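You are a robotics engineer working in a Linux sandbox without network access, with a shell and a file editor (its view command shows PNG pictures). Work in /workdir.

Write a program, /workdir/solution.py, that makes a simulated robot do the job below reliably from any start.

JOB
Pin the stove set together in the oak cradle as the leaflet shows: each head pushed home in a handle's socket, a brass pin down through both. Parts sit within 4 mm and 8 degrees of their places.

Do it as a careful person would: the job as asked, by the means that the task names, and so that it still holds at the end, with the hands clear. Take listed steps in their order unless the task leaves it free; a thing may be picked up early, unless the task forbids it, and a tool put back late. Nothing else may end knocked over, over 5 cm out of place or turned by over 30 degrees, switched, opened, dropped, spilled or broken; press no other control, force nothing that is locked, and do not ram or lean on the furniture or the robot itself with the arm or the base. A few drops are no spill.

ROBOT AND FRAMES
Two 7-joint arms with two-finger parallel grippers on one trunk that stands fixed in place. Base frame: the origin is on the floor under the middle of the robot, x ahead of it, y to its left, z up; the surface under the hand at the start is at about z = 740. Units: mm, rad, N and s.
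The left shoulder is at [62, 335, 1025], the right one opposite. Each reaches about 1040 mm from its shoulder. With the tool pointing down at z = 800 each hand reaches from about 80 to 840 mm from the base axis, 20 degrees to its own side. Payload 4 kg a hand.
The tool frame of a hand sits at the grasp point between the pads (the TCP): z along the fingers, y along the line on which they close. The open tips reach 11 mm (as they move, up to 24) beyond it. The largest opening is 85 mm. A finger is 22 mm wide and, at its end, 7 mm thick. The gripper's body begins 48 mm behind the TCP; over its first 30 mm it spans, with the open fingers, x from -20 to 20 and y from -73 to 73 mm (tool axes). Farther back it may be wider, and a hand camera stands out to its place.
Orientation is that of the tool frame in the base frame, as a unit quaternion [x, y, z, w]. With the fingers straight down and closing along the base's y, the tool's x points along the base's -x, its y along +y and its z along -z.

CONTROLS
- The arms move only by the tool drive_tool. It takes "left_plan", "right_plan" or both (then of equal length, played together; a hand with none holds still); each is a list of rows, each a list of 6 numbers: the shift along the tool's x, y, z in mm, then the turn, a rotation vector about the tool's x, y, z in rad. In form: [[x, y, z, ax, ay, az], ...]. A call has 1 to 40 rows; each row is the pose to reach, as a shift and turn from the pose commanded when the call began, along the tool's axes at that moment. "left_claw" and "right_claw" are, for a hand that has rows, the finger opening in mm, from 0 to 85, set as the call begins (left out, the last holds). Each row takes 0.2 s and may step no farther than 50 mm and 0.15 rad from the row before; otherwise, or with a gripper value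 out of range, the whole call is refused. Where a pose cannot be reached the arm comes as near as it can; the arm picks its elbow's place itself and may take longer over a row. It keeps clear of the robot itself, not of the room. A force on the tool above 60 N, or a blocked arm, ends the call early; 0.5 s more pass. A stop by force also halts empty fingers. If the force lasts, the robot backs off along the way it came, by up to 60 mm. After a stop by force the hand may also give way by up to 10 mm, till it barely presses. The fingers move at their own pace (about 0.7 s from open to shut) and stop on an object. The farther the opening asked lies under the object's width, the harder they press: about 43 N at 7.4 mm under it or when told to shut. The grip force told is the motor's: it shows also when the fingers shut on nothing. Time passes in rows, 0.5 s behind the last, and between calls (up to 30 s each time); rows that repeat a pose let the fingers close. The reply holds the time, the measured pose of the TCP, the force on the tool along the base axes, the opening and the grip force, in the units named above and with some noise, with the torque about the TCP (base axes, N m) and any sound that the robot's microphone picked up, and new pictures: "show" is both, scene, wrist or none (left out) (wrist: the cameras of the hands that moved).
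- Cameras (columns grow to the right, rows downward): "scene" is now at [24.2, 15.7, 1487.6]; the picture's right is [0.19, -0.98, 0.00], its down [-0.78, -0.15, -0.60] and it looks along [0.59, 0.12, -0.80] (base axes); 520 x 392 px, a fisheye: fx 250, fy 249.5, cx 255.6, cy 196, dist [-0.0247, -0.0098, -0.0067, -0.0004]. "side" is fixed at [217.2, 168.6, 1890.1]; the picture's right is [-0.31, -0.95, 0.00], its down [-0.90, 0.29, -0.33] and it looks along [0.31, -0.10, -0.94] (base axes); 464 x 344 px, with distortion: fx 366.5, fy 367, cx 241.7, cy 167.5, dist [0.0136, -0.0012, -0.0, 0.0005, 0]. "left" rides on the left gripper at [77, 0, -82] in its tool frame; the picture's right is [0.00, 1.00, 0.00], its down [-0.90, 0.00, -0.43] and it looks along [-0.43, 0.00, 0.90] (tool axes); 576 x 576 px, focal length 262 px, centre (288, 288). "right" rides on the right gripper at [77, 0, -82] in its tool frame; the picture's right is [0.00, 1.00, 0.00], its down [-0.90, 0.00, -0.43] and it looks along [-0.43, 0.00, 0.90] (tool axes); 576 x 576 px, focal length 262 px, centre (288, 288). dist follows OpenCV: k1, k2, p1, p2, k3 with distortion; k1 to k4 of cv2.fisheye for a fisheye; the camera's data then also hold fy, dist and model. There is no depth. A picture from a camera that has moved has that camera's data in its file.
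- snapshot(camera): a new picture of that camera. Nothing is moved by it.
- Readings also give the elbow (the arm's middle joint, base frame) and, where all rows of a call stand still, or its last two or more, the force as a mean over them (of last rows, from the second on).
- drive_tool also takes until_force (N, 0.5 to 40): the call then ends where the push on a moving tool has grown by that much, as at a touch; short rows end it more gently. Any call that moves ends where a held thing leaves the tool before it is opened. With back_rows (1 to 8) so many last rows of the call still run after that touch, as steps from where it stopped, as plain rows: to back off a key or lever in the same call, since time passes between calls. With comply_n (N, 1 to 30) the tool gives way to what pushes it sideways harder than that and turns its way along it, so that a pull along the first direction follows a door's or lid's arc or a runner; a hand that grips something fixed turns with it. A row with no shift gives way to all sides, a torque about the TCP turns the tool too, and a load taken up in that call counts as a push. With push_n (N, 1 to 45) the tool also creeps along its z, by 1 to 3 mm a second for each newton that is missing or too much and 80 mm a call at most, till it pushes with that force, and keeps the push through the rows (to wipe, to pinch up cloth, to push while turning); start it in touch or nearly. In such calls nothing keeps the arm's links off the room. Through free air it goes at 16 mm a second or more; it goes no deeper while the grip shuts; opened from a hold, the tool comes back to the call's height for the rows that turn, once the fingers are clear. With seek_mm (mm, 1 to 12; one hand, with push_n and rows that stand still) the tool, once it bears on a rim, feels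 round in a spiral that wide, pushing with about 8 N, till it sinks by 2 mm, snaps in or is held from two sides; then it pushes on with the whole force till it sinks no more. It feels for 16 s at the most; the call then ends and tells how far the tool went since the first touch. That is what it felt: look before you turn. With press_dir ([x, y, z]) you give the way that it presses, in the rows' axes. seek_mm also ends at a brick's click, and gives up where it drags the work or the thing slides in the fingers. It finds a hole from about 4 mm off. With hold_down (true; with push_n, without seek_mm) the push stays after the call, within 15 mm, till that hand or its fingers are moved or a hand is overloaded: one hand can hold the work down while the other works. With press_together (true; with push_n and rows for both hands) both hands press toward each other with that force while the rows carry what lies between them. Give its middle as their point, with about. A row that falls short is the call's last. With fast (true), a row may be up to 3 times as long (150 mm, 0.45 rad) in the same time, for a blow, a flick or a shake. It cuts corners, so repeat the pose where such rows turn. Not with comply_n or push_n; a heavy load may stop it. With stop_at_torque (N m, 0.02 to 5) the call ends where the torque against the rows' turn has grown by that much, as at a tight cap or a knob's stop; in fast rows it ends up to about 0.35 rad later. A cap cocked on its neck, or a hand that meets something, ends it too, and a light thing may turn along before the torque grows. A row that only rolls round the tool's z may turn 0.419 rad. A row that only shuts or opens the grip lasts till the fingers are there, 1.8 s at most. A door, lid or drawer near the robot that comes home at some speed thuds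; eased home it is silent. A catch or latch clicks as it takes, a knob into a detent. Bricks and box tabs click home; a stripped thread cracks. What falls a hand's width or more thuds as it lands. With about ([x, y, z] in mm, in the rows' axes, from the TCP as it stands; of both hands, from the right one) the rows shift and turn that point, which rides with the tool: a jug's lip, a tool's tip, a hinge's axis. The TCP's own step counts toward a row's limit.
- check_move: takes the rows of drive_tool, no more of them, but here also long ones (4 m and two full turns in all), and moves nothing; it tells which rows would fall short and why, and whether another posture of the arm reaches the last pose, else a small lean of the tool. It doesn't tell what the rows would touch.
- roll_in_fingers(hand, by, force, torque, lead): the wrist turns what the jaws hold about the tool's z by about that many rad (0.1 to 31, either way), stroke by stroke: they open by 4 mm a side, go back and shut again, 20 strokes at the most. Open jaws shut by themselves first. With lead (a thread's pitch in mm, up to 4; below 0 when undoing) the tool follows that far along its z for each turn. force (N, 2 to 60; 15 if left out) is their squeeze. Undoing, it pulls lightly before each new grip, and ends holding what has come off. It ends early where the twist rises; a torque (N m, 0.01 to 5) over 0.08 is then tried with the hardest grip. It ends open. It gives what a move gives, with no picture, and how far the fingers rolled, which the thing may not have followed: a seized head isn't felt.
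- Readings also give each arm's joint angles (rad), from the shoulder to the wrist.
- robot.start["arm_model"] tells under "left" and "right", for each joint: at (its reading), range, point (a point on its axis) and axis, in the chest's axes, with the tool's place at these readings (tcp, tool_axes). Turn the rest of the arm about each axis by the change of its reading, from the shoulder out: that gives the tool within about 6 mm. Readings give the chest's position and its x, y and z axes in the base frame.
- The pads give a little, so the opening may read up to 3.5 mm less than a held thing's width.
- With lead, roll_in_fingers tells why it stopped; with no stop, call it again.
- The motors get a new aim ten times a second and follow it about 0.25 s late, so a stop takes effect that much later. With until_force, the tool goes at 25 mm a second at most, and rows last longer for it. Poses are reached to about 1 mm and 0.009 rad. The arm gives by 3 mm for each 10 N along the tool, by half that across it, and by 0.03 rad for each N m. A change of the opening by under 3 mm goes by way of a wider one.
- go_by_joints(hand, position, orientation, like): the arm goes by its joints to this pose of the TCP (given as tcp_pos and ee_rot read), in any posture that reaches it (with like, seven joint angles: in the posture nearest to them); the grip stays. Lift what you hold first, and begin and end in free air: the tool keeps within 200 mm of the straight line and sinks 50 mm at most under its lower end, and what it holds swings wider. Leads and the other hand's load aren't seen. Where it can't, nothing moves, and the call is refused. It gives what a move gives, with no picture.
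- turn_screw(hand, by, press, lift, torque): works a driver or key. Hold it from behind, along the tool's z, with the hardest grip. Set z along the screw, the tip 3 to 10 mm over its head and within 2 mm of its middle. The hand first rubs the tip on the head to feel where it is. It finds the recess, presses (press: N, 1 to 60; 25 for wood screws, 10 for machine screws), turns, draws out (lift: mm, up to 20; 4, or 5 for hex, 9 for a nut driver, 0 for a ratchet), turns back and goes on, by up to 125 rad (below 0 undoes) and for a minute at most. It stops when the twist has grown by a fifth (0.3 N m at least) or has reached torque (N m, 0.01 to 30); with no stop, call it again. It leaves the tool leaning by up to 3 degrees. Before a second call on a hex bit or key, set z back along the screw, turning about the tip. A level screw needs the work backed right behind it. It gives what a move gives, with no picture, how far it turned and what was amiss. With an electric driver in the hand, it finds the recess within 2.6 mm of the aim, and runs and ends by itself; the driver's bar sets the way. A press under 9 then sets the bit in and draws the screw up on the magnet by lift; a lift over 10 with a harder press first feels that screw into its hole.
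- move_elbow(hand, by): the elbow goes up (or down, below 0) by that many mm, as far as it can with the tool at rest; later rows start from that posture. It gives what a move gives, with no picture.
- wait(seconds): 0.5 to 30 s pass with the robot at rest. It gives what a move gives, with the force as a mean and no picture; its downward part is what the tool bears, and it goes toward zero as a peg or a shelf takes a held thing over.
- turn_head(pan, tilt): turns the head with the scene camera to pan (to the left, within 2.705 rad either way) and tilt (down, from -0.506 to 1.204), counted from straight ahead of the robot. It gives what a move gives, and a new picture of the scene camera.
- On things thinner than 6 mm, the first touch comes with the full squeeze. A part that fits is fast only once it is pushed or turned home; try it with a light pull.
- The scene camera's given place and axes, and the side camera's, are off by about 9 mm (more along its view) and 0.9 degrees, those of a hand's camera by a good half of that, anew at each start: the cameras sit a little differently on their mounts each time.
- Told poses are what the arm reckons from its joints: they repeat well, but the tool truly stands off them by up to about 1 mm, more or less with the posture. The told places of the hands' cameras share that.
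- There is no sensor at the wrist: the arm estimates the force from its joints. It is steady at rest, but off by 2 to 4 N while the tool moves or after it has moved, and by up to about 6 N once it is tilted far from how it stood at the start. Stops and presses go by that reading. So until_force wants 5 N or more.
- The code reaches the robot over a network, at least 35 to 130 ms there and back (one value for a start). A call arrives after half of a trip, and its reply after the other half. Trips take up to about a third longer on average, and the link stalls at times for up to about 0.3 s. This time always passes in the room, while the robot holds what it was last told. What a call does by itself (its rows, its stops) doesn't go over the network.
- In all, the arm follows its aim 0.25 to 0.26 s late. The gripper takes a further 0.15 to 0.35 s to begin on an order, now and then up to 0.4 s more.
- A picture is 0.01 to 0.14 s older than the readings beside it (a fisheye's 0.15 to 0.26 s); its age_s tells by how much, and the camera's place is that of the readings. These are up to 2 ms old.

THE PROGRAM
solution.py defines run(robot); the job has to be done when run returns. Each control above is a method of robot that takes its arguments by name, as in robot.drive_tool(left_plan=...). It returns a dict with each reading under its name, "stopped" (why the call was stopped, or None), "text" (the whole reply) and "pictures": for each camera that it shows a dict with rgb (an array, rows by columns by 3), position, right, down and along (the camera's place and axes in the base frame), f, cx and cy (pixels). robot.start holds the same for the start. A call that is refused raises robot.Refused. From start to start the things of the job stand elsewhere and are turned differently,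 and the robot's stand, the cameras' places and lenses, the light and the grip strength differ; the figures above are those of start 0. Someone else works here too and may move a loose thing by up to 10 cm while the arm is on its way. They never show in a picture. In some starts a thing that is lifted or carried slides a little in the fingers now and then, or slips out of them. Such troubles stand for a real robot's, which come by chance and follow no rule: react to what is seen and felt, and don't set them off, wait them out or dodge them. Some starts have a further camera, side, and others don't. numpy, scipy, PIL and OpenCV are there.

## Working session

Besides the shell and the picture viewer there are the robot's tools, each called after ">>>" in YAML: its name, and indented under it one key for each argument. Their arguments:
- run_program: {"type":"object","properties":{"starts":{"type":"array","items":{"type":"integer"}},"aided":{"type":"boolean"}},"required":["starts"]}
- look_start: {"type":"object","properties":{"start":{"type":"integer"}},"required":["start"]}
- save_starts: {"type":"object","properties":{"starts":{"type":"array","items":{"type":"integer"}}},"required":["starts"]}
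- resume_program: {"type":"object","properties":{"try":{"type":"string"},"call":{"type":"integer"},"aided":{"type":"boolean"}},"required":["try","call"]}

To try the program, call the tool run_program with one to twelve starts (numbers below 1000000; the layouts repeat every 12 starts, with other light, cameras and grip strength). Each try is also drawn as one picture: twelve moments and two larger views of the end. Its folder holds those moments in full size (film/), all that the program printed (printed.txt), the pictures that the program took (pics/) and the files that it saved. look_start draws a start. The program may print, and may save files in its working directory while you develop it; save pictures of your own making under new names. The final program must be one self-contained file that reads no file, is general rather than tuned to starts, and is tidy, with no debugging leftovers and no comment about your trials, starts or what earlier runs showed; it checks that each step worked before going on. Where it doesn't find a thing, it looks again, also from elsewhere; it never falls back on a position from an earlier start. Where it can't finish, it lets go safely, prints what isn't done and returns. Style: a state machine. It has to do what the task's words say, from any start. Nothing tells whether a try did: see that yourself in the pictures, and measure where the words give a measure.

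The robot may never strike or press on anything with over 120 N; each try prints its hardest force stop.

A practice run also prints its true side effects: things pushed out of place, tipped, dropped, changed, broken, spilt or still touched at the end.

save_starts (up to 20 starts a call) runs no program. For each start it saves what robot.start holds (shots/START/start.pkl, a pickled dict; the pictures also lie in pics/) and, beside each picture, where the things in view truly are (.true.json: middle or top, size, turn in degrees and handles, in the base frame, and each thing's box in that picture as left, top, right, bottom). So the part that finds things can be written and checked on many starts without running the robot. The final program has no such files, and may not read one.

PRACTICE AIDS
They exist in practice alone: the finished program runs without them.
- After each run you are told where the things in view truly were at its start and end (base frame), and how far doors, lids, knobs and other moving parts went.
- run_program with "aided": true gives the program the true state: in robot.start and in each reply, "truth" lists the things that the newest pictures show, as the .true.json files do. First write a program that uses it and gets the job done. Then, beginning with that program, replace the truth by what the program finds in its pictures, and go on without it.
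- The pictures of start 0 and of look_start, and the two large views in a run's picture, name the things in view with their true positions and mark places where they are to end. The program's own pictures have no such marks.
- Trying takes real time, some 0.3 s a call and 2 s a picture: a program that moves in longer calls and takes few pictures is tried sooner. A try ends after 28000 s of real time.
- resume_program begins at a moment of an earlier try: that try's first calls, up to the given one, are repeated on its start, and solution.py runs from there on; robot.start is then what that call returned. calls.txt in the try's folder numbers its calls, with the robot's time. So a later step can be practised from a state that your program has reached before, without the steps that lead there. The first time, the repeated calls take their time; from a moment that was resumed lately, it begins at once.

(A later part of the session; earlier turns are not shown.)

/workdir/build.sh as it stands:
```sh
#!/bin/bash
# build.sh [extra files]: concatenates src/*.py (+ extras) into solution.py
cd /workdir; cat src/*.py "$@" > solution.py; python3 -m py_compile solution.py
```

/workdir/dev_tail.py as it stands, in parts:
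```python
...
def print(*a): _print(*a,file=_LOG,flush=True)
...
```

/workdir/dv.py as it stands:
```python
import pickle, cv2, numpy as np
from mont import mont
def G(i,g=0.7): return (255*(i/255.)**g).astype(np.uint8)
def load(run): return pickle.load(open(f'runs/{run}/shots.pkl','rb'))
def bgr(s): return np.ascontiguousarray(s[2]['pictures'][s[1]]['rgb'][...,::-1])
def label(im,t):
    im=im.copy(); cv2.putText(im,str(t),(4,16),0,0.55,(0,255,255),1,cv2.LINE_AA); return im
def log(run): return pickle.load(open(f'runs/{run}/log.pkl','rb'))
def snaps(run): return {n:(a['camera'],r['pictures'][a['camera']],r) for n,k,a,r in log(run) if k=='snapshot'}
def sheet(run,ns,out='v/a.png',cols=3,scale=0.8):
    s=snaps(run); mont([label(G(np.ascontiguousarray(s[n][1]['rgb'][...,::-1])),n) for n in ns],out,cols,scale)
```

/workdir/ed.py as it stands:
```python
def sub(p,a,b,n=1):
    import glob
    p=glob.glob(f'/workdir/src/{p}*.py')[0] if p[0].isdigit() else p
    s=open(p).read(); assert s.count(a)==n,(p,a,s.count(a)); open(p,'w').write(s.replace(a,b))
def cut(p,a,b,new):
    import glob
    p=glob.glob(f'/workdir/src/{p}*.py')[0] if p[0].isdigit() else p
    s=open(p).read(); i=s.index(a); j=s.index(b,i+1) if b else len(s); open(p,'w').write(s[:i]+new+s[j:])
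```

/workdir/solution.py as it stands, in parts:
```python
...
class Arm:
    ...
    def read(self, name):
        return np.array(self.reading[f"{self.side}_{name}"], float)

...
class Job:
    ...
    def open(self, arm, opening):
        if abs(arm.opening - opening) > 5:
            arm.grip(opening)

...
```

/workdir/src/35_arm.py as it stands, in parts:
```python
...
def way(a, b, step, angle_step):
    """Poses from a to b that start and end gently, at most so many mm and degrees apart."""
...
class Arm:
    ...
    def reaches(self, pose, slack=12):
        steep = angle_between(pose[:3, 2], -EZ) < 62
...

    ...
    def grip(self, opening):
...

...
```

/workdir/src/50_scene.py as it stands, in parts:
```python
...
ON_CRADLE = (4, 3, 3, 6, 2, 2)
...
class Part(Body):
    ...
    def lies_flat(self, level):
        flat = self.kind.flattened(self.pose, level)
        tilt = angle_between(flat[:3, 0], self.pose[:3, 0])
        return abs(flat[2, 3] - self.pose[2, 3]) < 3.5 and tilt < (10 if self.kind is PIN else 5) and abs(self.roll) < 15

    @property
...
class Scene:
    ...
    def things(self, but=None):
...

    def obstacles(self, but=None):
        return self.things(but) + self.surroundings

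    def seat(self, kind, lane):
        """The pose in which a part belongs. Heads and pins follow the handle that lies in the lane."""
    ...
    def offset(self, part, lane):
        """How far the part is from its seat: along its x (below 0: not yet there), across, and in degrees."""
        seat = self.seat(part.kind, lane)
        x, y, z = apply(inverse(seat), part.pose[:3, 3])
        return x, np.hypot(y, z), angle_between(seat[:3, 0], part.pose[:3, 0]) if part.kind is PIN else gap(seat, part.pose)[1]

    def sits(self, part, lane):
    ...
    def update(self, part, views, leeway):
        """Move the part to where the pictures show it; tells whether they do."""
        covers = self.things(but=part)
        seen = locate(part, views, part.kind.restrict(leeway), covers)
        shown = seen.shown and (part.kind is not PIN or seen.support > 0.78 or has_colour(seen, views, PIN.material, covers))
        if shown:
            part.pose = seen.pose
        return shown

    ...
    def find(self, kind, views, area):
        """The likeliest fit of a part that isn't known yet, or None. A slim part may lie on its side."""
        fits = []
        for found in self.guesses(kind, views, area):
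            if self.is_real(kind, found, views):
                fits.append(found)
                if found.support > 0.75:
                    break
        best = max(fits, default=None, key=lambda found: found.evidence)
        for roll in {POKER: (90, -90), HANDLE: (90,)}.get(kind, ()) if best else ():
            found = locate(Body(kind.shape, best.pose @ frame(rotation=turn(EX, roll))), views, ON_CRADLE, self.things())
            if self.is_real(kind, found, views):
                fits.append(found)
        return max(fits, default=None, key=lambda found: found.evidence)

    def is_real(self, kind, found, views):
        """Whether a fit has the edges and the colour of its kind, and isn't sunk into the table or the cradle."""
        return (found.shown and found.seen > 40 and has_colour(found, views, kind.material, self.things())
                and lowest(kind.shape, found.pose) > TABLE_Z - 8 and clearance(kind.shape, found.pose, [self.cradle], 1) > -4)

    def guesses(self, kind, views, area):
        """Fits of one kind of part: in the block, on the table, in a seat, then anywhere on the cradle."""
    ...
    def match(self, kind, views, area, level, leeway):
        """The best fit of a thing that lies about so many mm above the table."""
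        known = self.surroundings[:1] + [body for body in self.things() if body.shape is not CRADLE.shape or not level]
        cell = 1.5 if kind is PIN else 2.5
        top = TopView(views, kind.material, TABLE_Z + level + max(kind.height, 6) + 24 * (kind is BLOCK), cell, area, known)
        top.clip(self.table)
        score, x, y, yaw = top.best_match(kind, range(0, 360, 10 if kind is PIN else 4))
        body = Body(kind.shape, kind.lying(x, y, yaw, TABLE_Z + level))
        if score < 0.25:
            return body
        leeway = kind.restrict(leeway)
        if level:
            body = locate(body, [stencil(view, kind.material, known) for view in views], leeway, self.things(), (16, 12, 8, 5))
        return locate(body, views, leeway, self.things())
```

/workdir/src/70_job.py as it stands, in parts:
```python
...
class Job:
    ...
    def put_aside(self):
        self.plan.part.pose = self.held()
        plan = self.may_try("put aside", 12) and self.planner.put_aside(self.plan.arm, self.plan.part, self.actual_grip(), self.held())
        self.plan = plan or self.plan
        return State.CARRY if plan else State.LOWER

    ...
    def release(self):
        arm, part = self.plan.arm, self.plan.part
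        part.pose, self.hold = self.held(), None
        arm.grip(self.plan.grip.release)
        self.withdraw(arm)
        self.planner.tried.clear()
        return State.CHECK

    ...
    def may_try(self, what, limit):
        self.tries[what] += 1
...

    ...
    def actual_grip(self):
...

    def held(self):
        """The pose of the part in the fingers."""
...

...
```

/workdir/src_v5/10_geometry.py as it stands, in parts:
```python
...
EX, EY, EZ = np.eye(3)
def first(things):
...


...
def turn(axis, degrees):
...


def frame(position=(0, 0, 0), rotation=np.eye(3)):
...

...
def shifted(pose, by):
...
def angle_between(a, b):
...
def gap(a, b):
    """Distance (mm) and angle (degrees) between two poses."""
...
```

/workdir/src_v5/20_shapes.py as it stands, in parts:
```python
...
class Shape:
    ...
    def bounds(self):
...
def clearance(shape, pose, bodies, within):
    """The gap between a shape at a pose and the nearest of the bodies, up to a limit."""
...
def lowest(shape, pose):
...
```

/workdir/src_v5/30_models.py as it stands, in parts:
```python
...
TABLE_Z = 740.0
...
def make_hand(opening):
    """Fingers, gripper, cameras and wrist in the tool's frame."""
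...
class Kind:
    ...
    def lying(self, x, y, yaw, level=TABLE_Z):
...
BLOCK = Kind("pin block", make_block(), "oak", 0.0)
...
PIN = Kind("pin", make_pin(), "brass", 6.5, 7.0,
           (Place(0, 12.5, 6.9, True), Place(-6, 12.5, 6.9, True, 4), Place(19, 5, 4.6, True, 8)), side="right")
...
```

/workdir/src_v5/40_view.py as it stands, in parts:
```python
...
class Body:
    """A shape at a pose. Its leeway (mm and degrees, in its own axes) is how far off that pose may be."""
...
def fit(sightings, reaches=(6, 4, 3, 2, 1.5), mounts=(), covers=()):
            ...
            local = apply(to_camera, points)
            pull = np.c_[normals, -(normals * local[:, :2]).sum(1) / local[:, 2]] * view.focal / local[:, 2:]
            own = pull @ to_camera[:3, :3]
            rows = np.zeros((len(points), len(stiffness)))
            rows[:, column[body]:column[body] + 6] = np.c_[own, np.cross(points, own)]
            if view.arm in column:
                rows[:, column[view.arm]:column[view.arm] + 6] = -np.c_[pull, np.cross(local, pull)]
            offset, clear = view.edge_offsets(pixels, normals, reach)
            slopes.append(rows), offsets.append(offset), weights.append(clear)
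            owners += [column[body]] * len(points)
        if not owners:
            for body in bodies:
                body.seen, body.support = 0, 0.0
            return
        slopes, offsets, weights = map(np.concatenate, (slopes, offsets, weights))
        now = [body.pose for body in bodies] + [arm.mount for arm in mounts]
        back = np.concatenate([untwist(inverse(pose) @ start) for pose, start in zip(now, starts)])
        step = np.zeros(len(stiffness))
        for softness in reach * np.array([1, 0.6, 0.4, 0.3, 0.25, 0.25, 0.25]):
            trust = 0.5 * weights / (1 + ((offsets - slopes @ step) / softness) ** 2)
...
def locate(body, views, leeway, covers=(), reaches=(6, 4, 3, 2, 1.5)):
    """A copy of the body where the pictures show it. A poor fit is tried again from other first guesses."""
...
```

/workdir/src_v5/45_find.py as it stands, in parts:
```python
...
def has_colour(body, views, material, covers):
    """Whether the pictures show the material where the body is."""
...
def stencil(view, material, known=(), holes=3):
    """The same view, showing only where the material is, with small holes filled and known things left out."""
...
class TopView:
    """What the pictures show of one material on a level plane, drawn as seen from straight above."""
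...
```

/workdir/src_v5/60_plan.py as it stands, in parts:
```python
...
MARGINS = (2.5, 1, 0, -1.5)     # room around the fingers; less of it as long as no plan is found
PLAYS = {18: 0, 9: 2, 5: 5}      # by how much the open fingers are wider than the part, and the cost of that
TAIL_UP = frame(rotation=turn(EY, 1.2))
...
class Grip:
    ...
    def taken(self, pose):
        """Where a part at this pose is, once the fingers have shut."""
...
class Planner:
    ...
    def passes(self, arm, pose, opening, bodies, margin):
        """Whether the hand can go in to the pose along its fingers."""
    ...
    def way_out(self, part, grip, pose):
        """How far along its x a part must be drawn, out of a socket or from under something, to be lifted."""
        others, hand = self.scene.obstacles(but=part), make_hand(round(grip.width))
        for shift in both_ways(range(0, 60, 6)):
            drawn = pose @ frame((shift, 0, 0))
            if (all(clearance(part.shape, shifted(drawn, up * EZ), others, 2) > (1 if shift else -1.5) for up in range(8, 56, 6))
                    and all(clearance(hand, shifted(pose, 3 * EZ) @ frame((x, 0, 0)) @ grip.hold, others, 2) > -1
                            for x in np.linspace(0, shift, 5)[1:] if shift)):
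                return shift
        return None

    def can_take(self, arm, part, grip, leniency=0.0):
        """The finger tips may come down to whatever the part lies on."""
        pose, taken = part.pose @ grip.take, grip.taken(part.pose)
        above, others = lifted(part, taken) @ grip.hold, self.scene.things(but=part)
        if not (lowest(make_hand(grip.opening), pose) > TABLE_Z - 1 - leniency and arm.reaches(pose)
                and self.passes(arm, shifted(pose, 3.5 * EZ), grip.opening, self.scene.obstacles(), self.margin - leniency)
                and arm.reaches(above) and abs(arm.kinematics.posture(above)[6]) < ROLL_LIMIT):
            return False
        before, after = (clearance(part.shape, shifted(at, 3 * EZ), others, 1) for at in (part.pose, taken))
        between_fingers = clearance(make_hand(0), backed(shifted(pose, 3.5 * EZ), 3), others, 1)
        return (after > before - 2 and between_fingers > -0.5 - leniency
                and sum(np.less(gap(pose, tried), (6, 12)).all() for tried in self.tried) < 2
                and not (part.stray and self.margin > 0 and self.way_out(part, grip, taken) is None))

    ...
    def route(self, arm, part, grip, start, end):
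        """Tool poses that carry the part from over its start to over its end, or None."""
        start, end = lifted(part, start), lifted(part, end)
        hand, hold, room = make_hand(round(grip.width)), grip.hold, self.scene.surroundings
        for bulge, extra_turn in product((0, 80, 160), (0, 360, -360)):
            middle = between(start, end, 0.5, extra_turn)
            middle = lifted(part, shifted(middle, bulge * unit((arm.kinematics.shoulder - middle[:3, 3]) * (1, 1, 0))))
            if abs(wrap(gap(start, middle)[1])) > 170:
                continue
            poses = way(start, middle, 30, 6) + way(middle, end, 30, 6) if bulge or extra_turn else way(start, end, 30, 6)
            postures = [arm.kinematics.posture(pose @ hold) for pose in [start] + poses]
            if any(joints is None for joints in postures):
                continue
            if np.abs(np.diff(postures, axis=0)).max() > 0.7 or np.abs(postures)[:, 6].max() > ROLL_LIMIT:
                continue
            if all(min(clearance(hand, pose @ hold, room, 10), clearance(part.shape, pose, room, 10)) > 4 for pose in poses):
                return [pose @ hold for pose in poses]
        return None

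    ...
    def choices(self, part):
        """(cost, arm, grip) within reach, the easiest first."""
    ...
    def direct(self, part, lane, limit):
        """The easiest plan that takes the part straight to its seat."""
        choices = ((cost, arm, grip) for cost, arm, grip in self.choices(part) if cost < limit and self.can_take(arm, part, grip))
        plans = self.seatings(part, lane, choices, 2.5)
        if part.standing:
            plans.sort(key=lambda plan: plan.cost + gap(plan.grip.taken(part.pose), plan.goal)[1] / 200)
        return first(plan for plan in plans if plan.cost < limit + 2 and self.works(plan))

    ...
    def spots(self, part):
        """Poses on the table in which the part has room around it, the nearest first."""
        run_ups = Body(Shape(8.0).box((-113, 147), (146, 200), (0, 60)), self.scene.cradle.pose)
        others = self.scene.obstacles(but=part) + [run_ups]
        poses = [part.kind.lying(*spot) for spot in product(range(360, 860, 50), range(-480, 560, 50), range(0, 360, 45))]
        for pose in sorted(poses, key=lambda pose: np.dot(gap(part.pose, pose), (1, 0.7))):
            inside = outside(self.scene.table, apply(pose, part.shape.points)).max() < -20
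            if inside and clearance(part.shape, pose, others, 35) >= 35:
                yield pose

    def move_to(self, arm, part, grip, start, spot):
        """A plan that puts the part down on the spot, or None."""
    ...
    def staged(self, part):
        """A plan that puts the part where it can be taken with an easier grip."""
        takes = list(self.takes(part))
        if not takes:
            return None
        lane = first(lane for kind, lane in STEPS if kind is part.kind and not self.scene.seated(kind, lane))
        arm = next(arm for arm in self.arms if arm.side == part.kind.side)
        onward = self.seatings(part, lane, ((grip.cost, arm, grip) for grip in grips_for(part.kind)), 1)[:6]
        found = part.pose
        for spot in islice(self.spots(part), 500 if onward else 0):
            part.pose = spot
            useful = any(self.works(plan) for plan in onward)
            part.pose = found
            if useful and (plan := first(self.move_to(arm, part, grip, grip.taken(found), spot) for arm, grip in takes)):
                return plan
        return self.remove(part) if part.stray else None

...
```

```bash
cd /workdir && awk 'length>120 {print FILENAME":"FNR": "length}' src/*.py; python3 -m pyflakes solution.py 2>&1 | head; python3 - <<'E'
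import ast,re,collections
src=open('solution.py').read()
t=ast.parse(src)
words=collections.Counter(re.findall(r'[A-Za-z_]\w*',src))
names=set()
for n in ast.walk(t):
    if isinstance(n,(ast.FunctionDef,ast.ClassDef)): names.add(n.name)
    if isinstance(n,ast.Name) and isinstance(n.ctx,ast.Store): names.add(n.id)
    if isinstance(n,ast.Attribute) and isinstance(n.ctx,ast.Store): names.add(n.attr)
    if isinstance(n,ast.alias): names.add(n.asname or n.name)
    if isinstance(n,ast.arg): names.add(n.arg)
print([n for n in names if words[n]<2])
E
```

```text
src/50_scene.py:35: 121
src/50_scene.py:120: 127
src/50_scene.py:150: 125
src/50_scene.py:193: 121
src/50_scene.py:201: 126
src/50_scene.py:223: 124
src/50_scene.py:231: 127
src/60_plan.py:157: 129
src/60_plan.py:168: 123
src/60_plan.py:194: 122
src/60_plan.py:200: 125
src/60_plan.py:249: 130
src/60_plan.py:270: 122
src/60_plan.py:306: 121
src/70_job.py:217: 135
python3.13: No module named pyflakes
['check', 'approach', 'set_down', 'finish', 'line_up', 'descend', 'choose']
```

```bash
cd /workdir && cat > e10.py <<'E'
from ed import *
sub('50','''        return abs(flat[2, 3] - self.pose[2, 3]) < 3.5 and tilt < (10 if self.kind is PIN else 5) and abs(self.roll) < 15
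''','''        height = abs(flat[2, 3] - self.pose[2, 3])
        return height < 3.5 and tilt < (10 if self.kind is PIN else 5) and abs(self.roll) < 15
''')
sub('50','''        return x, np.hypot(y, z), angle_between(seat[:3, 0], part.pose[:3, 0]) if part.kind is PIN else gap(seat, part.pose)[1]
''','''        angle = angle_between(seat[:3, 0], part.pose[:3, 0]) if part.kind is PIN else gap(seat, part.pose)[1]
        return x, np.hypot(y, z), angle
''')
sub('50','''        shown = seen.shown and (part.kind is not PIN or seen.support > 0.78 or has_colour(seen, views, PIN.material, covers))
''','''        doubtful = part.kind is PIN and seen.support <= 0.78
        shown = seen.shown and (not doubtful or has_colour(seen, views, PIN.material, covers))
''')
sub('50','''            found = locate(Body(kind.shape, best.pose @ frame(rotation=turn(EX, roll))), views, ON_CRADLE, self.things())
''','''            on_side = Body(kind.shape, best.pose @ frame(rotation=turn(EX, roll)))
            found = locate(on_side, views, ON_CRADLE, self.things())
''')
sub('50','''                and lowest(kind.shape, found.pose) > TABLE_Z - 8 and clearance(kind.shape, found.pose, [self.cradle], 1) > -4)
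''','''                and lowest(kind.shape, found.pose) > TABLE_Z - 8
                and clearance(kind.shape, found.pose, [self.cradle], 1) > -4)
''')
sub('50','''        top = TopView(views, kind.material, TABLE_Z + level + max(kind.height, 6) + 24 * (kind is BLOCK), cell, area, known)
''','''        height = BLOCK.shape.bounds[1][2] if kind is BLOCK else kind.height
        top = TopView(views, kind.material, TABLE_Z + level + height, cell, area, known)
''')
sub('50','''            body = locate(body, [stencil(view, kind.material, known) for view in views], leeway, self.things(), (16, 12, 8, 5))
''','''            stencils = [stencil(view, kind.material, known) for view in views]
            body = locate(body, stencils, leeway, self.things(), (16, 12, 8, 5))
''')
sub('60','''            if (all(clearance(part.shape, shifted(drawn, up * EZ), others, 2) > (1 if shift else -1.5) for up in range(8, 56, 6))
''','''            needed = 1 if shift else -1.5
            if (all(clearance(part.shape, shifted(drawn, up * EZ), others, 2) > needed for up in range(8, 56, 6))
''')
sub('60','''        if not (lowest(make_hand(grip.opening), pose) > TABLE_Z - 1 - leniency and arm.reaches(pose)
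                and self.passes(arm, shifted(pose, 3.5 * EZ), grip.opening, self.scene.obstacles(), self.margin - leniency)
''','''        margin = self.margin - leniency
        if not (lowest(make_hand(grip.opening), pose) > TABLE_Z - 1 - leniency and arm.reaches(pose)
                and self.passes(arm, shifted(pose, 3.5 * EZ), grip.opening, self.scene.obstacles(), margin)
''')
sub('60','''            poses = way(start, middle, 30, 6) + way(middle, end, 30, 6) if bulge or extra_turn else way(start, end, 30, 6)
''','''            legs = [(start, middle), (middle, end)] if bulge or extra_turn else [(start, end)]
            poses = [pose for leg in legs for pose in way(*leg, 30, 6)]
''')
sub('60','''            if all(min(clearance(hand, pose @ hold, room, 10), clearance(part.shape, pose, room, 10)) > 4 for pose in poses):
''','''            if all(clearance(hand, pose @ hold, room, 10) > 4 and clearance(part.shape, pose, room, 10) > 4
                   for pose in poses):
''')
sub('60','''        choices = ((cost, arm, grip) for cost, arm, grip in self.choices(part) if cost < limit and self.can_take(arm, part, grip))
''','''        choices = ((cost, arm, grip) for cost, arm, grip in self.choices(part)
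                   if cost < limit and self.can_take(arm, part, grip))
''')
sub('60','''        poses = [part.kind.lying(*spot) for spot in product(range(360, 860, 50), range(-480, 560, 50), range(0, 360, 45))]
''','''        grid = product(range(360, 860, 50), range(-480, 560, 50), range(0, 360, 45))
        poses = [part.kind.lying(*spot) for spot in grid]
''')
sub('60','''            if useful and (plan := first(self.move_to(arm, part, grip, grip.taken(found), spot) for arm, grip in takes)):
                return plan
''','''            plan = useful and first(self.move_to(arm, part, grip, grip.taken(found), spot) for arm, grip in takes)
            if plan:
                return plan
''')
sub('70','''        self.plan.part.pose = self.held()
        plan = self.may_try("put aside", 12) and self.planner.put_aside(self.plan.arm, self.plan.part, self.actual_grip(), self.held())
''','''        arm, part = self.plan.arm, self.plan.part
        part.pose = self.held()
        plan = self.may_try("put aside", 12) and self.planner.put_aside(arm, part, self.actual_grip(), part.pose)
''')
sub('40','''            slopes.append(rows), offsets.append(offset), weights.append(clear)
''','''            slopes.append(rows)
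            offsets.append(offset)
            weights.append(clear)
''')
sub('60','''PLAYS = {18: 0, 9: 2, 5: 5}      # by''','''PLAYS = {18: 0, 9: 2, 5: 5}     # by''')
E
python3 e10.py; sleep 240; cat o28.txt | cut -c1-200; awk 'length>120 {print FILENAME":"FNR": "length}' src/*.py
```

```text
(no output)
```

```bash
cd /workdir && ./build.sh && sleep 200; cat o28.txt | cut -c1-220; pgrep -f t28.py; cat dev_tail.py
```

```text
0 r3 r0 r0 l2 l0 l0 r2 r1 r0 40s
1 r3 r0 r0 l*0 l1 l0 l0 r2 r1 r0 36s
2 r4 r0 r0 l2 l0 l0 r3 r2 r0 31s
3 r8 r1 r0 l4 l*0 l0 l0 r3 r2 r0 31s
4 r4 r0 r0 l2 l0 l0 r3 r2 r0 32s
5 r3 r0 r0 l1 l0 l0 r2 r1 r0 29s
6 r4 r0 r0 l2 l0 l0 r3 r2 r0 30s
7 r4 r0 r0 l*0 l4 l*0 l0 l0 r2 r1 r0 34s
8 r6 r0 r0 l*0 l1 l0 l0 r3 r2 r0 31s
9 r3 r0 r0 l*0 l7 l0 l0 r2 r1 r0 30s
10 r5 r1 r0 l*0 l2 l0 l0 r3 r2 r0 34s
11 r4 r0 r0 l6 l0 l0 r2 r0 r0 35s


# ---- development logging
import pickle as _pk, time as _time, traceback as _tb
_LOG=open('dev.txt','w'); _print=print
def print(*a): _print(*a,file=_LOG,flush=True)
class Logged:
    def __init__(s,r):
        s._r=r; s.start=r.start; s.log=[]; s.n=0; s.hook=None
    def __getattr__(s,k):
        f=getattr(s._r,k)
        if k=='Refused' or not callable(f): return f
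        def call(**a):
            if s.hook: s.hook(k,a)
            s.n+=1
            try: r=f(**a)
            except s._r.Refused as e: print('   REFUSED',s.n,k,str(e)[:200]); raise
            s.log.append((s.n,k,a,r))
            if r.get('stopped') and 'until_force' not in a or 'left the tool' in str(r.get('stopped')): print('   STOP',s.n,k,r['stopped'][:160])
            tail=[l for l in r.get('text','').split('\n') if 'sound' in l.lower() or 'heard' in l.lower()]
            if tail: print('   SOUND',s.n,tail[0][:120])
            return r
        return call
FITS=[]; SCENES={}; RB=None
def _show(T):
    e=Rotation.from_matrix(T[:3,:3]).as_euler('ZYX',degrees=True); return '%s%s'%(T[:3,3].round(1).tolist(),e.round(1).tolist())
def _six(T): x=untwist(T); return str(np.r_[x[:3],np.degrees(x[3:])].round(1).tolist()).replace(' ','')
_vi=View.__init__
def _vinit(s,*a): _vi(s,*a); s.n=RB.n
View.__init__=_vinit
_KN={k.shape:k.name for k in (CRADLE,BLOCK,HANDLE,BROOM,SHOVEL,POKER,PIN)}
_loc=locate
def locate(body,views,leeway,*a,**k):
    b=_loc(body,views,leeway,*a,**k)
    FITS.append((_KN[b.shape],b.pose,body.pose,float(b.support),b.seen,[(v.n,v.tool,v.arm.mount) for v in views]))
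    print('     fit#%d %s v%d %.2f/%d %s'%(len(FITS)-1,_KN[b.shape][:3],views[0].n,b.support,b.seen,_six(inverse(body.pose)@b.pose))+(' x%d'%len(views) if len(views)>1 else ''))
    return b
def _wrap(name):
    f=getattr(Job,name)
    def g(s):
        if name in('choose','search') and s.scene: c=s.scene; SCENES[RB.n]=(c.cradle.pose,c.block and c.block.pose,[b.pose for b in c.surroundings],c.table,[(p.kind.name,p.pose,p.lane) for p in c.parts],{k:(a.mount,a.table_colour) for k,a in s.arms.items()})
        t=_time.process_time(); n=RB.n
        try: out=f(s)
        except Exception: print(_tb.format_exc()[-1500:]); raise
        p=s.plan; extra=''
        if name=='inspect': extra=' '.join(str(np.round(s.scene.offset(q,q.lane),1).tolist()).replace(' ','') for q in s.scene.parts if q.lane)
        if name=='survey' and s.scene: extra='%s %.2f %s parts %d'%(_show(s.scene.cradle.pose),s.scene.cradle.support,[_six(inverse(CAMERA_IN_TOOL)@a.mount) for a in s.arms.values()],len(s.scene.parts))
        if name in('choose','put_aside') and out in(State.APPROACH,State.CARRY):
            z=p.grip.hold[:3,2]; extra='%s %s->%s c%.1f w%.0f p%.0f r%.0f sw%.0f o%d at %s'%(p.arm.side[0],p.part.kind.name,p.lane or _show(p.goal),p.cost,p.grip.width,np.degrees(np.arcsin(z[0])),np.degrees(np.arctan2(z[1],-z[2])),gap(p.grip.take,p.grip.hold)[1],p.grip.opening,_show(p.part.pose))
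        if name=='grip': extra='w%.1f'%p.arm.opening
        if name in('line_up',) and s.hold is not None: extra='hold %s drift %s'%(_six(p.grip.hold@inverse(s.hold)),_six(inverse(p.goal)@s.drift@p.goal))
        if name in('insert','set_down') and s.hold is not None: extra='%s F%s'%(_six(inverse(p.goal)@s.held()),p.arm.read('ft_force').round().tolist())
        if name=='check' and p.lane and p.part in s.scene.parts: extra=str(np.round(s.scene.offset(p.part,p.lane),1).tolist())
        if name=='search': extra='missing %s'%[k.name for k in s.scene.missing()]
        if extra or out is State.SEARCH or out.value not in (State[name.upper()].value+1,State.CHOOSE.value): print('#%d-%d %s>%s %s cpu%.0f'%(n+1,RB.n,name,out.name,extra,_time.process_time()-t))
        return out
    setattr(Job,name,g)
for _s in State:
    if _s is not State.END: _wrap(_s.name.lower())
def run(robot):
    global RB
    RB=Logged(robot); job=Job(RB)
    if 'SABOTAGE' in globals(): RB.hook=lambda k,a: SABOTAGE(job,RB,k,a)
    try: job.run()
    except Exception: print(_tb.format_exc()[-2500:]); _print('CRASH',_tb.format_exc()[-200:])
    finally:
        print('calls',RB.n,'time',[r['time_s'] for *_,r in RB.log if 'time_s' in r][-1:]); _pk.dump(RB.log,open('log.pkl','wb')); _pk.dump(FITS,open('fits.pkl','wb')); _pk.dump((SCENES,{k:v for k,v in RB.start.items() if k!='pictures'}),open('scenes.pkl','wb'))
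        _print([l[:100] for l in open('dev.txt') if l.startswith(('The st','Not done'))],'calls',RB.n)
```

```bash
cd /workdir && ./build.sh dev_tail.py
```

```text
(no output)
```

>>> run_program:
  starts: [26,29,31,33,34,35]

```text
start 26: the program ran to its end; ended at 518 s after 247 calls; force stops 0; side effects: none; picture: runs/024_start26/film.png
truly, at the start (base frame, mm): socket handle middle [656.0, -124.0, 751.0], turned 5.0 degrees; poker head middle [471.0, 400.0, 749.0], turned -106.0 degrees; brass pin middle [512.0, -176.0, 770.0], turned -90.0 degrees; socket handle middle [742.0, -235.0, 751.0], turned 1.0 degrees; shovel head middle [644.0, 421.0, 752.0], turned -69.0 degrees; brass pin middle [512.0, -219.0, 771.0], turned -90.0 degrees; socket handle middle [648.0, -346.0, 751.0], turned -1.0 degrees; stove broom head middle [803.0, 520.0, 752.0], turned -87.0 degrees; brass pin middle [513.0, -264.0, 771.0], turned -90.0 degrees
truly, at the end (base frame, mm): socket handle middle [742.0, 44.0, 786.0], turned -90.0 degrees; poker head middle [567.0, 214.0, 785.0], turned -89.0 degrees; brass pin middle [556.0, 138.0, 788.0], turned -90.0 degrees; socket handle middle [555.0, 44.0, 786.0], turned -90.0 degrees; shovel head middle [639.0, 211.0, 785.0], turned -90.0 degrees; socket handle middle [638.0, 44.0, 786.0], turned -90.0 degrees; stove broom head middle [743.0, 213.0, 785.0], turned -91.0 degrees
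['The stove set is pinned together.\n'] calls 247

start 29: the program ran to its end; ended at 576 s after 267 calls; force stops 0; side effects: none; picture: runs/024_start29/film.png
truly, at the start (base frame, mm): socket handle middle [700.0, -186.0, 751.0], turned 6.0 degrees; poker head middle [506.0, 417.0, 749.0], turned -81.0 degrees; brass pin middle [512.0, -226.0, 770.0], turned -90.0 degrees; socket handle middle [678.0, -266.0, 751.0], turned 4.0 degrees; shovel head middle [389.0, 444.0, 752.0], turned -94.0 degrees; brass pin middle [512.0, -269.0, 771.0], turned -90.0 degrees; socket handle middle [784.0, -361.0, 751.0], turned -17.0 degrees; stove broom head middle [752.0, 362.0, 752.0], turned 93.0 degrees; brass pin middle [513.0, -314.0, 771.0], turned -90.0 degrees
truly, at the end (base frame, mm): socket handle middle [742.0, -6.0, 786.0], turned -90.0 degrees; poker head middle [567.0, 164.0, 785.0], turned -90.0 degrees; socket handle middle [638.0, -6.0, 786.0], turned -90.0 degrees; shovel head middle [639.0, 162.0, 785.0], turned -91.0 degrees; socket handle middle [555.0, -7.0, 786.0], turned -90.0 degrees; stove broom head middle [743.0, 163.0, 785.0], turned -91.0 degrees
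['The stove set is pinned together.\n'] calls 267

start 31: the program ran to its end; ended at 587 s after 299 calls; force stops 0; side effects: none; picture: runs/024_start31/film.png
truly, at the start (base frame, mm): socket handle middle [693.0, -259.0, 751.0], turned 6.0 degrees; poker head middle [678.0, 232.0, 749.0], turned -59.0 degrees; brass pin middle [562.0, -326.0, 770.0], turned -90.0 degrees; socket handle middle [704.0, -347.0, 751.0], turned -10.0 degrees; shovel head middle [440.0, 123.0, 752.0], turned 8.0 degrees; brass pin middle [562.0, -369.0, 771.0], turned -90.0 degrees; socket handle middle [752.0, -476.0, 751.0], turned -16.0 degrees; stove broom head middle [931.0, 372.0, 752.0], turned 37.0 degrees; brass pin middle [563.0, -414.0, 771.0], turned -90.0 degrees
truly, at the end (base frame, mm): socket handle middle [792.0, -106.0, 786.0], turned -90.0 degrees; poker head middle [618.0, 64.0, 785.0], turned -90.0 degrees; brass pin middle [606.0, -12.0, 788.0], turned -61.0 degrees; socket handle middle [688.0, -106.0, 786.0], turned -90.0 degrees; shovel head middle [689.0, 61.0, 785.0], turned -90.0 degrees; brass pin middle [689.0, -12.0, 788.0], turned -60.0 degrees; socket handle middle [606.0, -106.0, 786.0], turned -90.0 degrees; stove broom head middle [793.0, 64.0, 785.0], turned -91.0 degrees; brass pin middle [793.0, -11.0, 788.0], turned -60.0 degrees
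['The stove set is pinned together.\n'] calls 299

start 33: the program ran to its end; ended at 812 s after 397 calls; force stops 0; side effects: none; picture: runs/024_start33/film.png
truly, at the start (base frame, mm): socket handle middle [672.0, -175.0, 751.0], turned -1.0 degrees; poker head middle [494.0, 437.0, 749.0], turned -77.0 degrees; brass pin middle [512.0, -226.0, 770.0], turned -90.0 degrees; socket handle middle [724.0, -258.0, 751.0], turned -10.0 degrees; shovel head middle [673.0, 272.0, 752.0], turned -7.0 degrees; brass pin middle [512.0, -269.0, 771.0], turned -90.0 degrees; socket handle middle [694.0, -365.0, 751.0], turned 9.0 degrees; stove broom head middle [883.0, 424.0, 752.0], turned -67.0 degrees; brass pin middle [513.0, -314.0, 771.0], turned -90.0 degrees
truly, at the end (base frame, mm): socket handle middle [743.0, -6.0, 786.0], turned -90.0 degrees; poker head middle [567.0, 164.0, 785.0], turned -90.0 degrees; brass pin middle [555.0, 88.0, 788.0], turned -62.0 degrees; socket handle middle [555.0, -6.0, 786.0], turned -90.0 degrees; shovel head middle [637.0, 162.0, 785.0], turned -89.0 degrees; brass pin middle [639.0, 88.0, 788.0], turned -63.0 degrees; socket handle middle [638.0, -6.0, 786.0], turned -90.0 degrees; stove broom head middle [743.0, 164.0, 785.0], turned -90.0 degrees; brass pin middle [743.0, 89.0, 788.0], turned -61.0 degrees
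['The stove set is pinned together.\n'] calls 397

start 34: the program ran to its end; ended at 698 s after 334 calls; force stops 0; side effects: none; picture: runs/024_start34/film.png
truly, at the start (base frame, mm): socket handle middle [624.0, -162.0, 751.0], turned 4.0 degrees; poker head middle [536.0, 326.0, 749.0], turned -68.0 degrees; brass pin middle [562.0, -226.0, 770.0], turned -90.0 degrees; socket handle middle [732.0, -282.0, 751.0], turned -1.0 degrees; shovel head middle [709.0, 450.0, 752.0], turned -99.0 degrees; brass pin middle [562.0, -270.0, 771.0], turned -90.0 degrees; socket handle middle [714.0, -390.0, 751.0], turned -3.0 degrees; stove broom head middle [920.0, 502.0, 752.0], turned 35.0 degrees; brass pin middle [563.0, -314.0, 771.0], turned -90.0 degrees
truly, at the end (base frame, mm): socket handle middle [792.0, -6.0, 786.0], turned -90.0 degrees; poker head middle [618.0, 164.0, 785.0], turned -90.0 degrees; socket handle middle [605.0, -6.0, 786.0], turned -90.0 degrees; shovel head middle [689.0, 161.0, 785.0], turned -90.0 degrees; socket handle middle [688.0, -7.0, 786.0], turned -90.0 degrees; stove broom head middle [793.0, 164.0, 785.0], turned -91.0 degrees
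['The stove set is pinned together.\n'] calls 334

start 35: the program ran to its end; ended at 844 s after 372 calls; force stops 0; side effects: none; picture: runs/024_start35/film.png
truly, at the start (base frame, mm): socket handle middle [661.0, -204.0, 751.0], turned -2.0 degrees; poker head middle [516.0, 356.0, 749.0], turned -91.0 degrees; brass pin middle [512.0, -276.0, 770.0], turned -90.0 degrees; socket handle middle [748.0, -307.0, 751.0], turned -3.0 degrees; shovel head middle [657.0, 378.0, 752.0], turned -90.0 degrees; brass pin middle [512.0, -319.0, 771.0], turned -90.0 degrees; socket handle middle [761.0, -428.0, 751.0], turned 13.0 degrees; stove broom head middle [793.0, 387.0, 752.0], turned 105.0 degrees; brass pin middle [513.0, -364.0, 771.0], turned -90.0 degrees
truly, at the end (base frame, mm): socket handle middle [742.0, -56.0, 786.0], turned -90.0 degrees; poker head middle [568.0, 114.0, 785.0], turned -90.0 degrees; socket handle middle [638.0, -56.0, 786.0], turned -90.0 degrees; shovel head middle [639.0, 111.0, 785.0], turned -90.0 degrees; socket handle middle [556.0, -56.0, 786.0], turned -90.0 degrees; stove broom head middle [743.0, 114.0, 785.0], turned -90.0 degrees
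['The stove set is pinned together.\n'] calls 372
```

```bash
cd /workdir; python3 sm.py 024 short | cut -c1-900; grep -h "inspect>" runs/024_*/dev.txt | awk 'NR%2==0' | cut -c1-220; python3 t34.py 024
```

```text
024_start26 S0.90 |rHA ok |rHA ok |rHA ok |lBR ok |lSH ok |lPO ok #163:choose>INSPECT insp |rPI ok |rPI ok |rPI ok #242:choose>INSPECT insp OK calls 247 time [517.8]
024_start29 S0.87 |rHA ok |rHA ok |rHA STOP84(left tool) #81:line_up>SEARCH search |lBR #115:insert>LINE_UP ok |lSH #131:descend>SEARCH search |lSH ok |lPO ok #189:choose>INSPECT insp |rPI ok |rPI ok |rPI ok #262:choose>INSPECT insp OK calls 267 time [576.1]
024_start31 S0.94 |rHA ok |rHA ok |rHA ok |lBR*stage |lBR(c4.4) [-2.5,0.8,3.9] |lBR #147:grip>INSERT ok |lPO*stage |lSH ok |lPO ok #218:choose>INSPECT insp |rPI ok |rPI ok |rPI ok #294:choose>INSPECT insp OK calls 299 time [586.8]
024_start33 S0.88 |rHA ok |rHA ok |rHA STOP80(left tool) search |rHA ok |lSH*stage #123:descend>SEARCH search |lBR(c6.6) |lBR*stage |lBR*stage |lBR #175:line_up>PUT_ASIDE #176:put_aside>CARRY |lBR STOP192(left tool) search |lBR #216:line_up>PUT_ASIDE #219:put_aside>CARRY |lBR ok |lSH ok |lPO ok #292:choose>INSPECT the broom head in the broom lane has to be looked for again insp #299:choose>SEARCH search |rPI ok |rPI ok |rPI ok #381:choose>INSPECT the broom head in the broom lane has to be looked for again the pin in the broom lane has to be looked for again insp #386:choose>SEARCH search OK calls 397 time [811.9]
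024_start34 S0.87 |rHA(c5.1) STOP36(left tool) search |rHA(c5.1) ok |rHA ok |rHA ok |lBR*stage |lBR ok |lSH STOP172(left tool) snd172 search |lSH search |lSH ok |lPO ok #252:choose>INSPECT insp |rPI ok |rPI ok |rPI ok #329:choose>INSPECT insp OK calls 334 time [697.8]
024_start35 S0.87 |rHA(c4.5) ok |rHA ok |rHA ok |lBR(c5.3) ok |lSH ok |lPO ok #163:choose>INSPECT insp |rPI ok |rPI ok |rPI STOP232(left tool) search |rPI*stage #261:grip>SEARCH search |rPI*stage |rPI(c5.5) STOP311(left tool) snd311 search['shovel head' 'poker head'] #331:choose>SEARCH search |rPI(c5.5) ok #366:choose>INSPECT insp OK calls 372 time [843.9]
#242-246 inspect>CHOOSE [1.2,0.7,3.3] [0.6,0.5,2.1] [-0.8,0.4,0.1] [-0.8,0.7,0.5] [-0.4,0.3,0.3] [1.6,0.4,1.4] [-0.6,0.9,0.0] [-0.5,0.5,0.2] [-0.5,0.6,0.2] cpu2
#262-266 inspect>CHOOSE [2.5,0.3,1.7] [-0.6,0.3,0.2] [-0.6,0.3,0.2] [2.1,0.2,1.0] [-0.5,0.4,0.5] [-0.5,0.8,0.2] [-0.5,0.5,0.6] [-0.8,0.3,0.3] [0.7,0.4,1.4] cpu2
#294-298 inspect>CHOOSE [2.0,0.9,1.7] [2.1,1.2,1.0] [-0.7,0.5,0.2] [-0.8,0.5,0.8] [-0.6,1.0,0.3] [2.2,0.6,3.0] [-0.8,0.3,0.2] [-0.4,0.7,0.7] [-0.3,0.5,0.3] cpu2
#381-385 inspect>CHOOSE [-0.5,0.5,0.3] [0.1,1.2,0.5] [0.9,0.5,1.9] [-0.1,0.7,0.3] [-0.4,0.6,0.1] [-0.7,0.3,0.4] [1.1,0.5,0.5] cpu1
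#329-333 inspect>CHOOSE [0.9,1.4,1.4] [-0.7,0.7,0.3] [-0.8,0.5,0.3] [1.4,1.0,1.8] [-0.1,0.9,0.1] [-0.3,0.3,0.4] [-0.6,0.7,0.4] [-0.3,0.2,0.2] [0.4,0.6,1.1] cpu2
#366-371 inspect>CHOOSE [0.0,0.5,0.9] [-0.7,0.7,0.3] [-0.4,0.5,0.2] [-0.4,1.3,0.4] [-0.1,0.3,0.2] [-0.3,0.8,0.1] [-0.0,0.3,0.3] [2.5,1.0,0.5] [2.5,0.5,2.2] cpu2
024_start26 gap 81 call 1 go_by [ 175 -394 1425] tcp [ 458 -293 1021] minz 1154 wrist 0.28 []
024_start29 gap 107 call 1 go_by [ 163 -418 1423] tcp [ 405 -218 1099] minz 1142 wrist 0.26 []
024_start31 gap 216 call 77 drive [ 436 -409 1196] tcp [ 736 -471  770] minz 1091 wrist 0.20 []
024_start33 gap 169 call 55 drive [ 422 -356 1238] tcp [ 680 -367  768] minz 1113 wrist 0.23 []
024_start34 gap 48 call 1 go_by [ 228 -477 1382] tcp [ 469 -274 1068] minz 1112 wrist 0.22 []
024_start35 gap 133 call 346 drive [ 344 -442 1315] tcp [ 473 -257  840] minz 1099 wrist 0.27 []
```

```bash
cd /workdir && grep -v "fit#" runs/024_start33/dev.txt | sed -n '18,200p' | cut -c1-190 | head -90
```

```text
#79-83 carry>SEARCH  cpu0
#84-92 search>CHOOSE missing [] cpu3
#93-92 choose>APPROACH r handle->poker c0.0 w12 p0 r0 sw0 o30 at [613.3, -175.2, 757.9][154.4, -3.6, 0.5] cpu1
#101-101 grip>CARRY w11.9 cpu0
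#104-111 line_up>INSERT hold [0.3,-0.1,-2.4,0.4,-0.8,0.0] drift [-1.1,0.5,0.4,-0.1,-0.0,0.1] cpu1
#112-112 insert>RELEASE [0.1,0.6,3.1,0.2,-0.2,0.3] F[1.0, 0.0, -0.0] cpu0
#116-116 check>CHOOSE [-0.4, 0.3, 1.8] cpu0
the handle sits in the poker lane
#117-116 choose>APPROACH l shovel head->[760.0, 370.0, 752.2][0.0, 0.0, 0.0] c0.0 w13 p0 r0 sw0 o31 at [747.0, 260.4, 752.9][-7.4, 0.1, -0.3] cpu3
#123-127 descend>SEARCH  cpu0
#128-137 search>CHOOSE missing [] cpu3
#138-137 choose>APPROACH l broom head->broom c6.6 w26 p16 r20 sw0 o44 at [915.0, 352.0, 752.7][-67.6, -0.6, 0.4] cpu3
#142-141 choose>APPROACH l broom head->[810.0, 370.0, 752.3][-45.0, 0.0, 0.0] c0.0 w26 p38 r5 sw20 o54 at [913.6, 353.1, 752.5][-67.6, -0.7, -1.1] cpu3
#146-145 choose>APPROACH l broom head->[810.0, 370.0, 752.3][-45.0, 0.0, 0.0] c0.0 w26 p32 r10 sw20 o54 at [913.8, 353.0, 752.1][-67.2, -2.0, -2.2] cpu1
#152-152 grip>CARRY w26.3 cpu0
#153-154 carry>SET_DOWN  cpu0
#155-157 set_down>RELEASE [0.5,0.7,1.7,-0.2,0.2,0.0] F[-1.0, 0.0, 1.0] cpu0
#162-161 choose>APPROACH l broom head->broom c1.0 w26 p10 r0 sw0 o44 at [809.3, 369.0, 752.5][-45.5, 0.0, -1.2] cpu1
#172-172 grip>CARRY w26.3 cpu0
#175-175 line_up>PUT_ASIDE hold [-4.8,1.1,2.7,0.2,-2.2,0.2] drift [-0.1,-0.2,-0.4,0.0,0.0,0.0] cpu0
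#176-175 put_aside>CARRY l broom head->[760.0, 370.0, 752.3][-90.0, 0.0, 0.0] c0.0 w26 p8 r-0 sw2 o44 at [742.5, 136.1, 840.1][-90.2, -1.8, 0.4] cpu1
#176-177 carry>SET_DOWN  cpu0
#178-180 set_down>RELEASE [0.4,0.3,1.4,0.2,0.1,0.0] F[0.0, 1.0, 0.0] cpu0
#185-184 choose>APPROACH l broom head->broom c1.0 w26 p0 r5 sw0 o44 at [760.1, 369.8, 752.5][-90.1, -0.6, -0.4] cpu1
#191-191 grip>CARRY w26.6 cpu0
   STOP 192 drive_tool stopped in row 9 (left hand): the held thing left the tool; the commanded pose is now the measured one
the broom head isn't in the fingers
#192-195 carry>SEARCH  cpu0
#196-204 search>CHOOSE missing [] cpu5
#205-204 choose>APPROACH l broom head->broom c1.0 w26 p0 r5 sw0 o44 at [762.0, 363.2, 752.5][-91.0, -1.0, -0.5] cpu1
#213-213 grip>CARRY w26.6 cpu0
#216-218 line_up>PUT_ASIDE hold [-3.2,0.6,4.0,0.1,-4.0,-0.1] drift [0.1,0.0,-1.1,-0.1,0.0,-0.1] cpu1
#219-218 put_aside>CARRY l broom head->[760.0, 370.0, 752.3][-90.0, 0.0, 0.0] c0.0 w26 p-4 r5 sw4 o44 at [742.7, 133.3, 797.9][-89.9, -0.3, 0.3] cpu1
#219-220 carry>SET_DOWN  cpu0
#221-223 set_down>RELEASE [0.7,0.8,1.8,-0.3,-0.2,0.1] F[-2.0, -0.0, 2.0] cpu0
#228-227 choose>APPROACH l broom head->broom c1.0 w26 p0 r5 sw0 o44 at [760.1, 369.2, 752.7][-90.1, -0.1, 0.0] cpu1
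#234-234 grip>CARRY w26.6 cpu0
#237-241 line_up>INSERT hold [0.0,0.8,1.7,0.9,-0.1,0.2] drift [-0.2,-0.0,-1.4,-0.1,0.1,-0.0] cpu1
#242-242 insert>RELEASE [0.7,1.1,0.2,-0.3,1.6,0.2] F[-0.0, 2.0, -0.0] cpu0
#246-246 check>CHOOSE [0.9, 1.1, 1.1] cpu0
the broom head sits in the broom lane
#247-246 choose>APPROACH l shovel head->shovel c0.0 w13 p0 r0 sw0 o31 at [686.4, 295.2, 752.3][-4.5, -0.1, -1.8] cpu0
#255-255 grip>CARRY w14.0 cpu0
#258-262 line_up>INSERT hold [-0.2,1.2,1.9,0.2,-0.4,-0.2] drift [-0.0,-0.8,-1.5,-0.1,0.1,-0.0] cpu1
#263-263 insert>RELEASE [1.2,0.7,-0.4,0.1,1.7,0.4] F[1.0, 2.0, -3.0] cpu0
#267-267 check>CHOOSE [1.0, 0.5, 1.1] cpu0
the shovel head sits in the shovel lane
#268-267 choose>APPROACH l poker head->poker c0.5 w11 p-5 r0 sw0 o29 at [500.3, 358.4, 753.7][-76.3, -3.7, 0.1] cpu3
#276-276 grip>CARRY w11.9 cpu0
#279-286 line_up>INSERT hold [-0.2,1.2,-0.9,0.9,-2.2,-0.1] drift [-0.5,-0.8,-1.4,0.0,0.1,-0.0] cpu1
#287-287 insert>RELEASE [0.1,0.2,0.1,-0.6,1.7,0.3] F[0.0, 1.0, -2.0] cpu0
#291-291 check>CHOOSE [1.0, 0.7, 0.5] cpu0
the poker head sits in the poker lane
#292-291 choose>INSPECT  cpu0
the broom head in the broom lane has to be looked for again
#292-298 inspect>CHOOSE [-0.8,0.5,0.1] [-0.6,0.8,0.1] [0.8,0.2,1.3] [-0.9,0.4,0.4] [0.7,0.3,0.9] cpu2
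#299-298 choose>SEARCH  cpu0
#299-310 search>CHOOSE missing [] cpu6
the broom head sits in the broom lane
#311-310 choose>APPROACH r pin->broom c2.2 w12 p68 r0 sw60 o30 at [512.8, -314.2, 790.4][-151.2, 89.8, 118.5] cpu6
#320-320 grip>CARRY w13.0 cpu0
#324-331 line_up>INSERT hold [1.7,-0.1,-1.0,0.0,-0.8,0.9] drift [-0.2,0.1,0.2,-0.0,0.1,0.1] cpu1
#332-332 insert>RELEASE [2.9,-0.2,0.2,0.0,0.5,-0.2] F[-0.0, 0.0, 3.0] cpu0
#336-336 check>CHOOSE [0.1, 0.8, 0.5] cpu0
the pin sits in the broom lane
#337-336 choose>APPROACH r pin->shovel c0.8 w12 p82 r0 sw60 o30 at [512.1, -269.0, 790.2][-125.4, 89.7, 144.3] cpu7
#344-344 grip>CARRY w13.3 cpu0
#348-354 line_up>INSERT hold [3.0,0.1,-0.0,0.0,1.2,1.6] drift [-0.3,0.1,0.1,-0.0,0.3,0.1] cpu1
#355-355 insert>RELEASE [0.9,0.2,-0.1,-0.1,0.3,-0.0] F[1.0, -0.0, 1.0] cpu0
#359-359 check>CHOOSE [-0.3, 0.4, 0.1] cpu0
the pin sits in the shovel lane
#360-359 choose>APPROACH r pin->poker c0.0 w12 p90 r0 sw60 o30 at [511.4, -225.7, 789.3][-143.1, 89.9, 126.6] cpu4
#367-367 grip>CARRY w13.0 cpu0
#371-375 line_up>INSERT hold [1.7,-0.0,0.5,-0.0,-0.2,0.4] drift [-0.4,0.4,0.4,0.0,0.1,0.1] cpu1
#376-376 insert>RELEASE [0.8,0.6,0.2,-0.1,-0.2,-0.1] F[0.0, 0.0, 2.0] cpu0
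#380-380 check>CHOOSE [-0.6, 0.4, 0.1] cpu0
the pin sits in the poker lane
#381-380 choose>INSPECT  cpu0
the broom head in the broom lane has to be looked for again
the pin in the broom lane has to be looked for again
#381-385 inspect>CHOOSE [-0.5,0.5,0.3] [0.1,1.2,0.5] [0.9,0.5,1.9] [-0.1,0.7,0.3] [-0.4,0.6,0.1] [-0.7,0.3,0.4] [1.1,0.5,0.5] cpu1
#386-385 choose>SEARCH  cpu0
#386-396 search>CHOOSE missing [] cpu9
the broom head sits in the broom lane
the pin sits in the broom lane
#397-396 choose>FINISH  cpu0
The stove set is pinned together.
calls 397 time [811.9]
```

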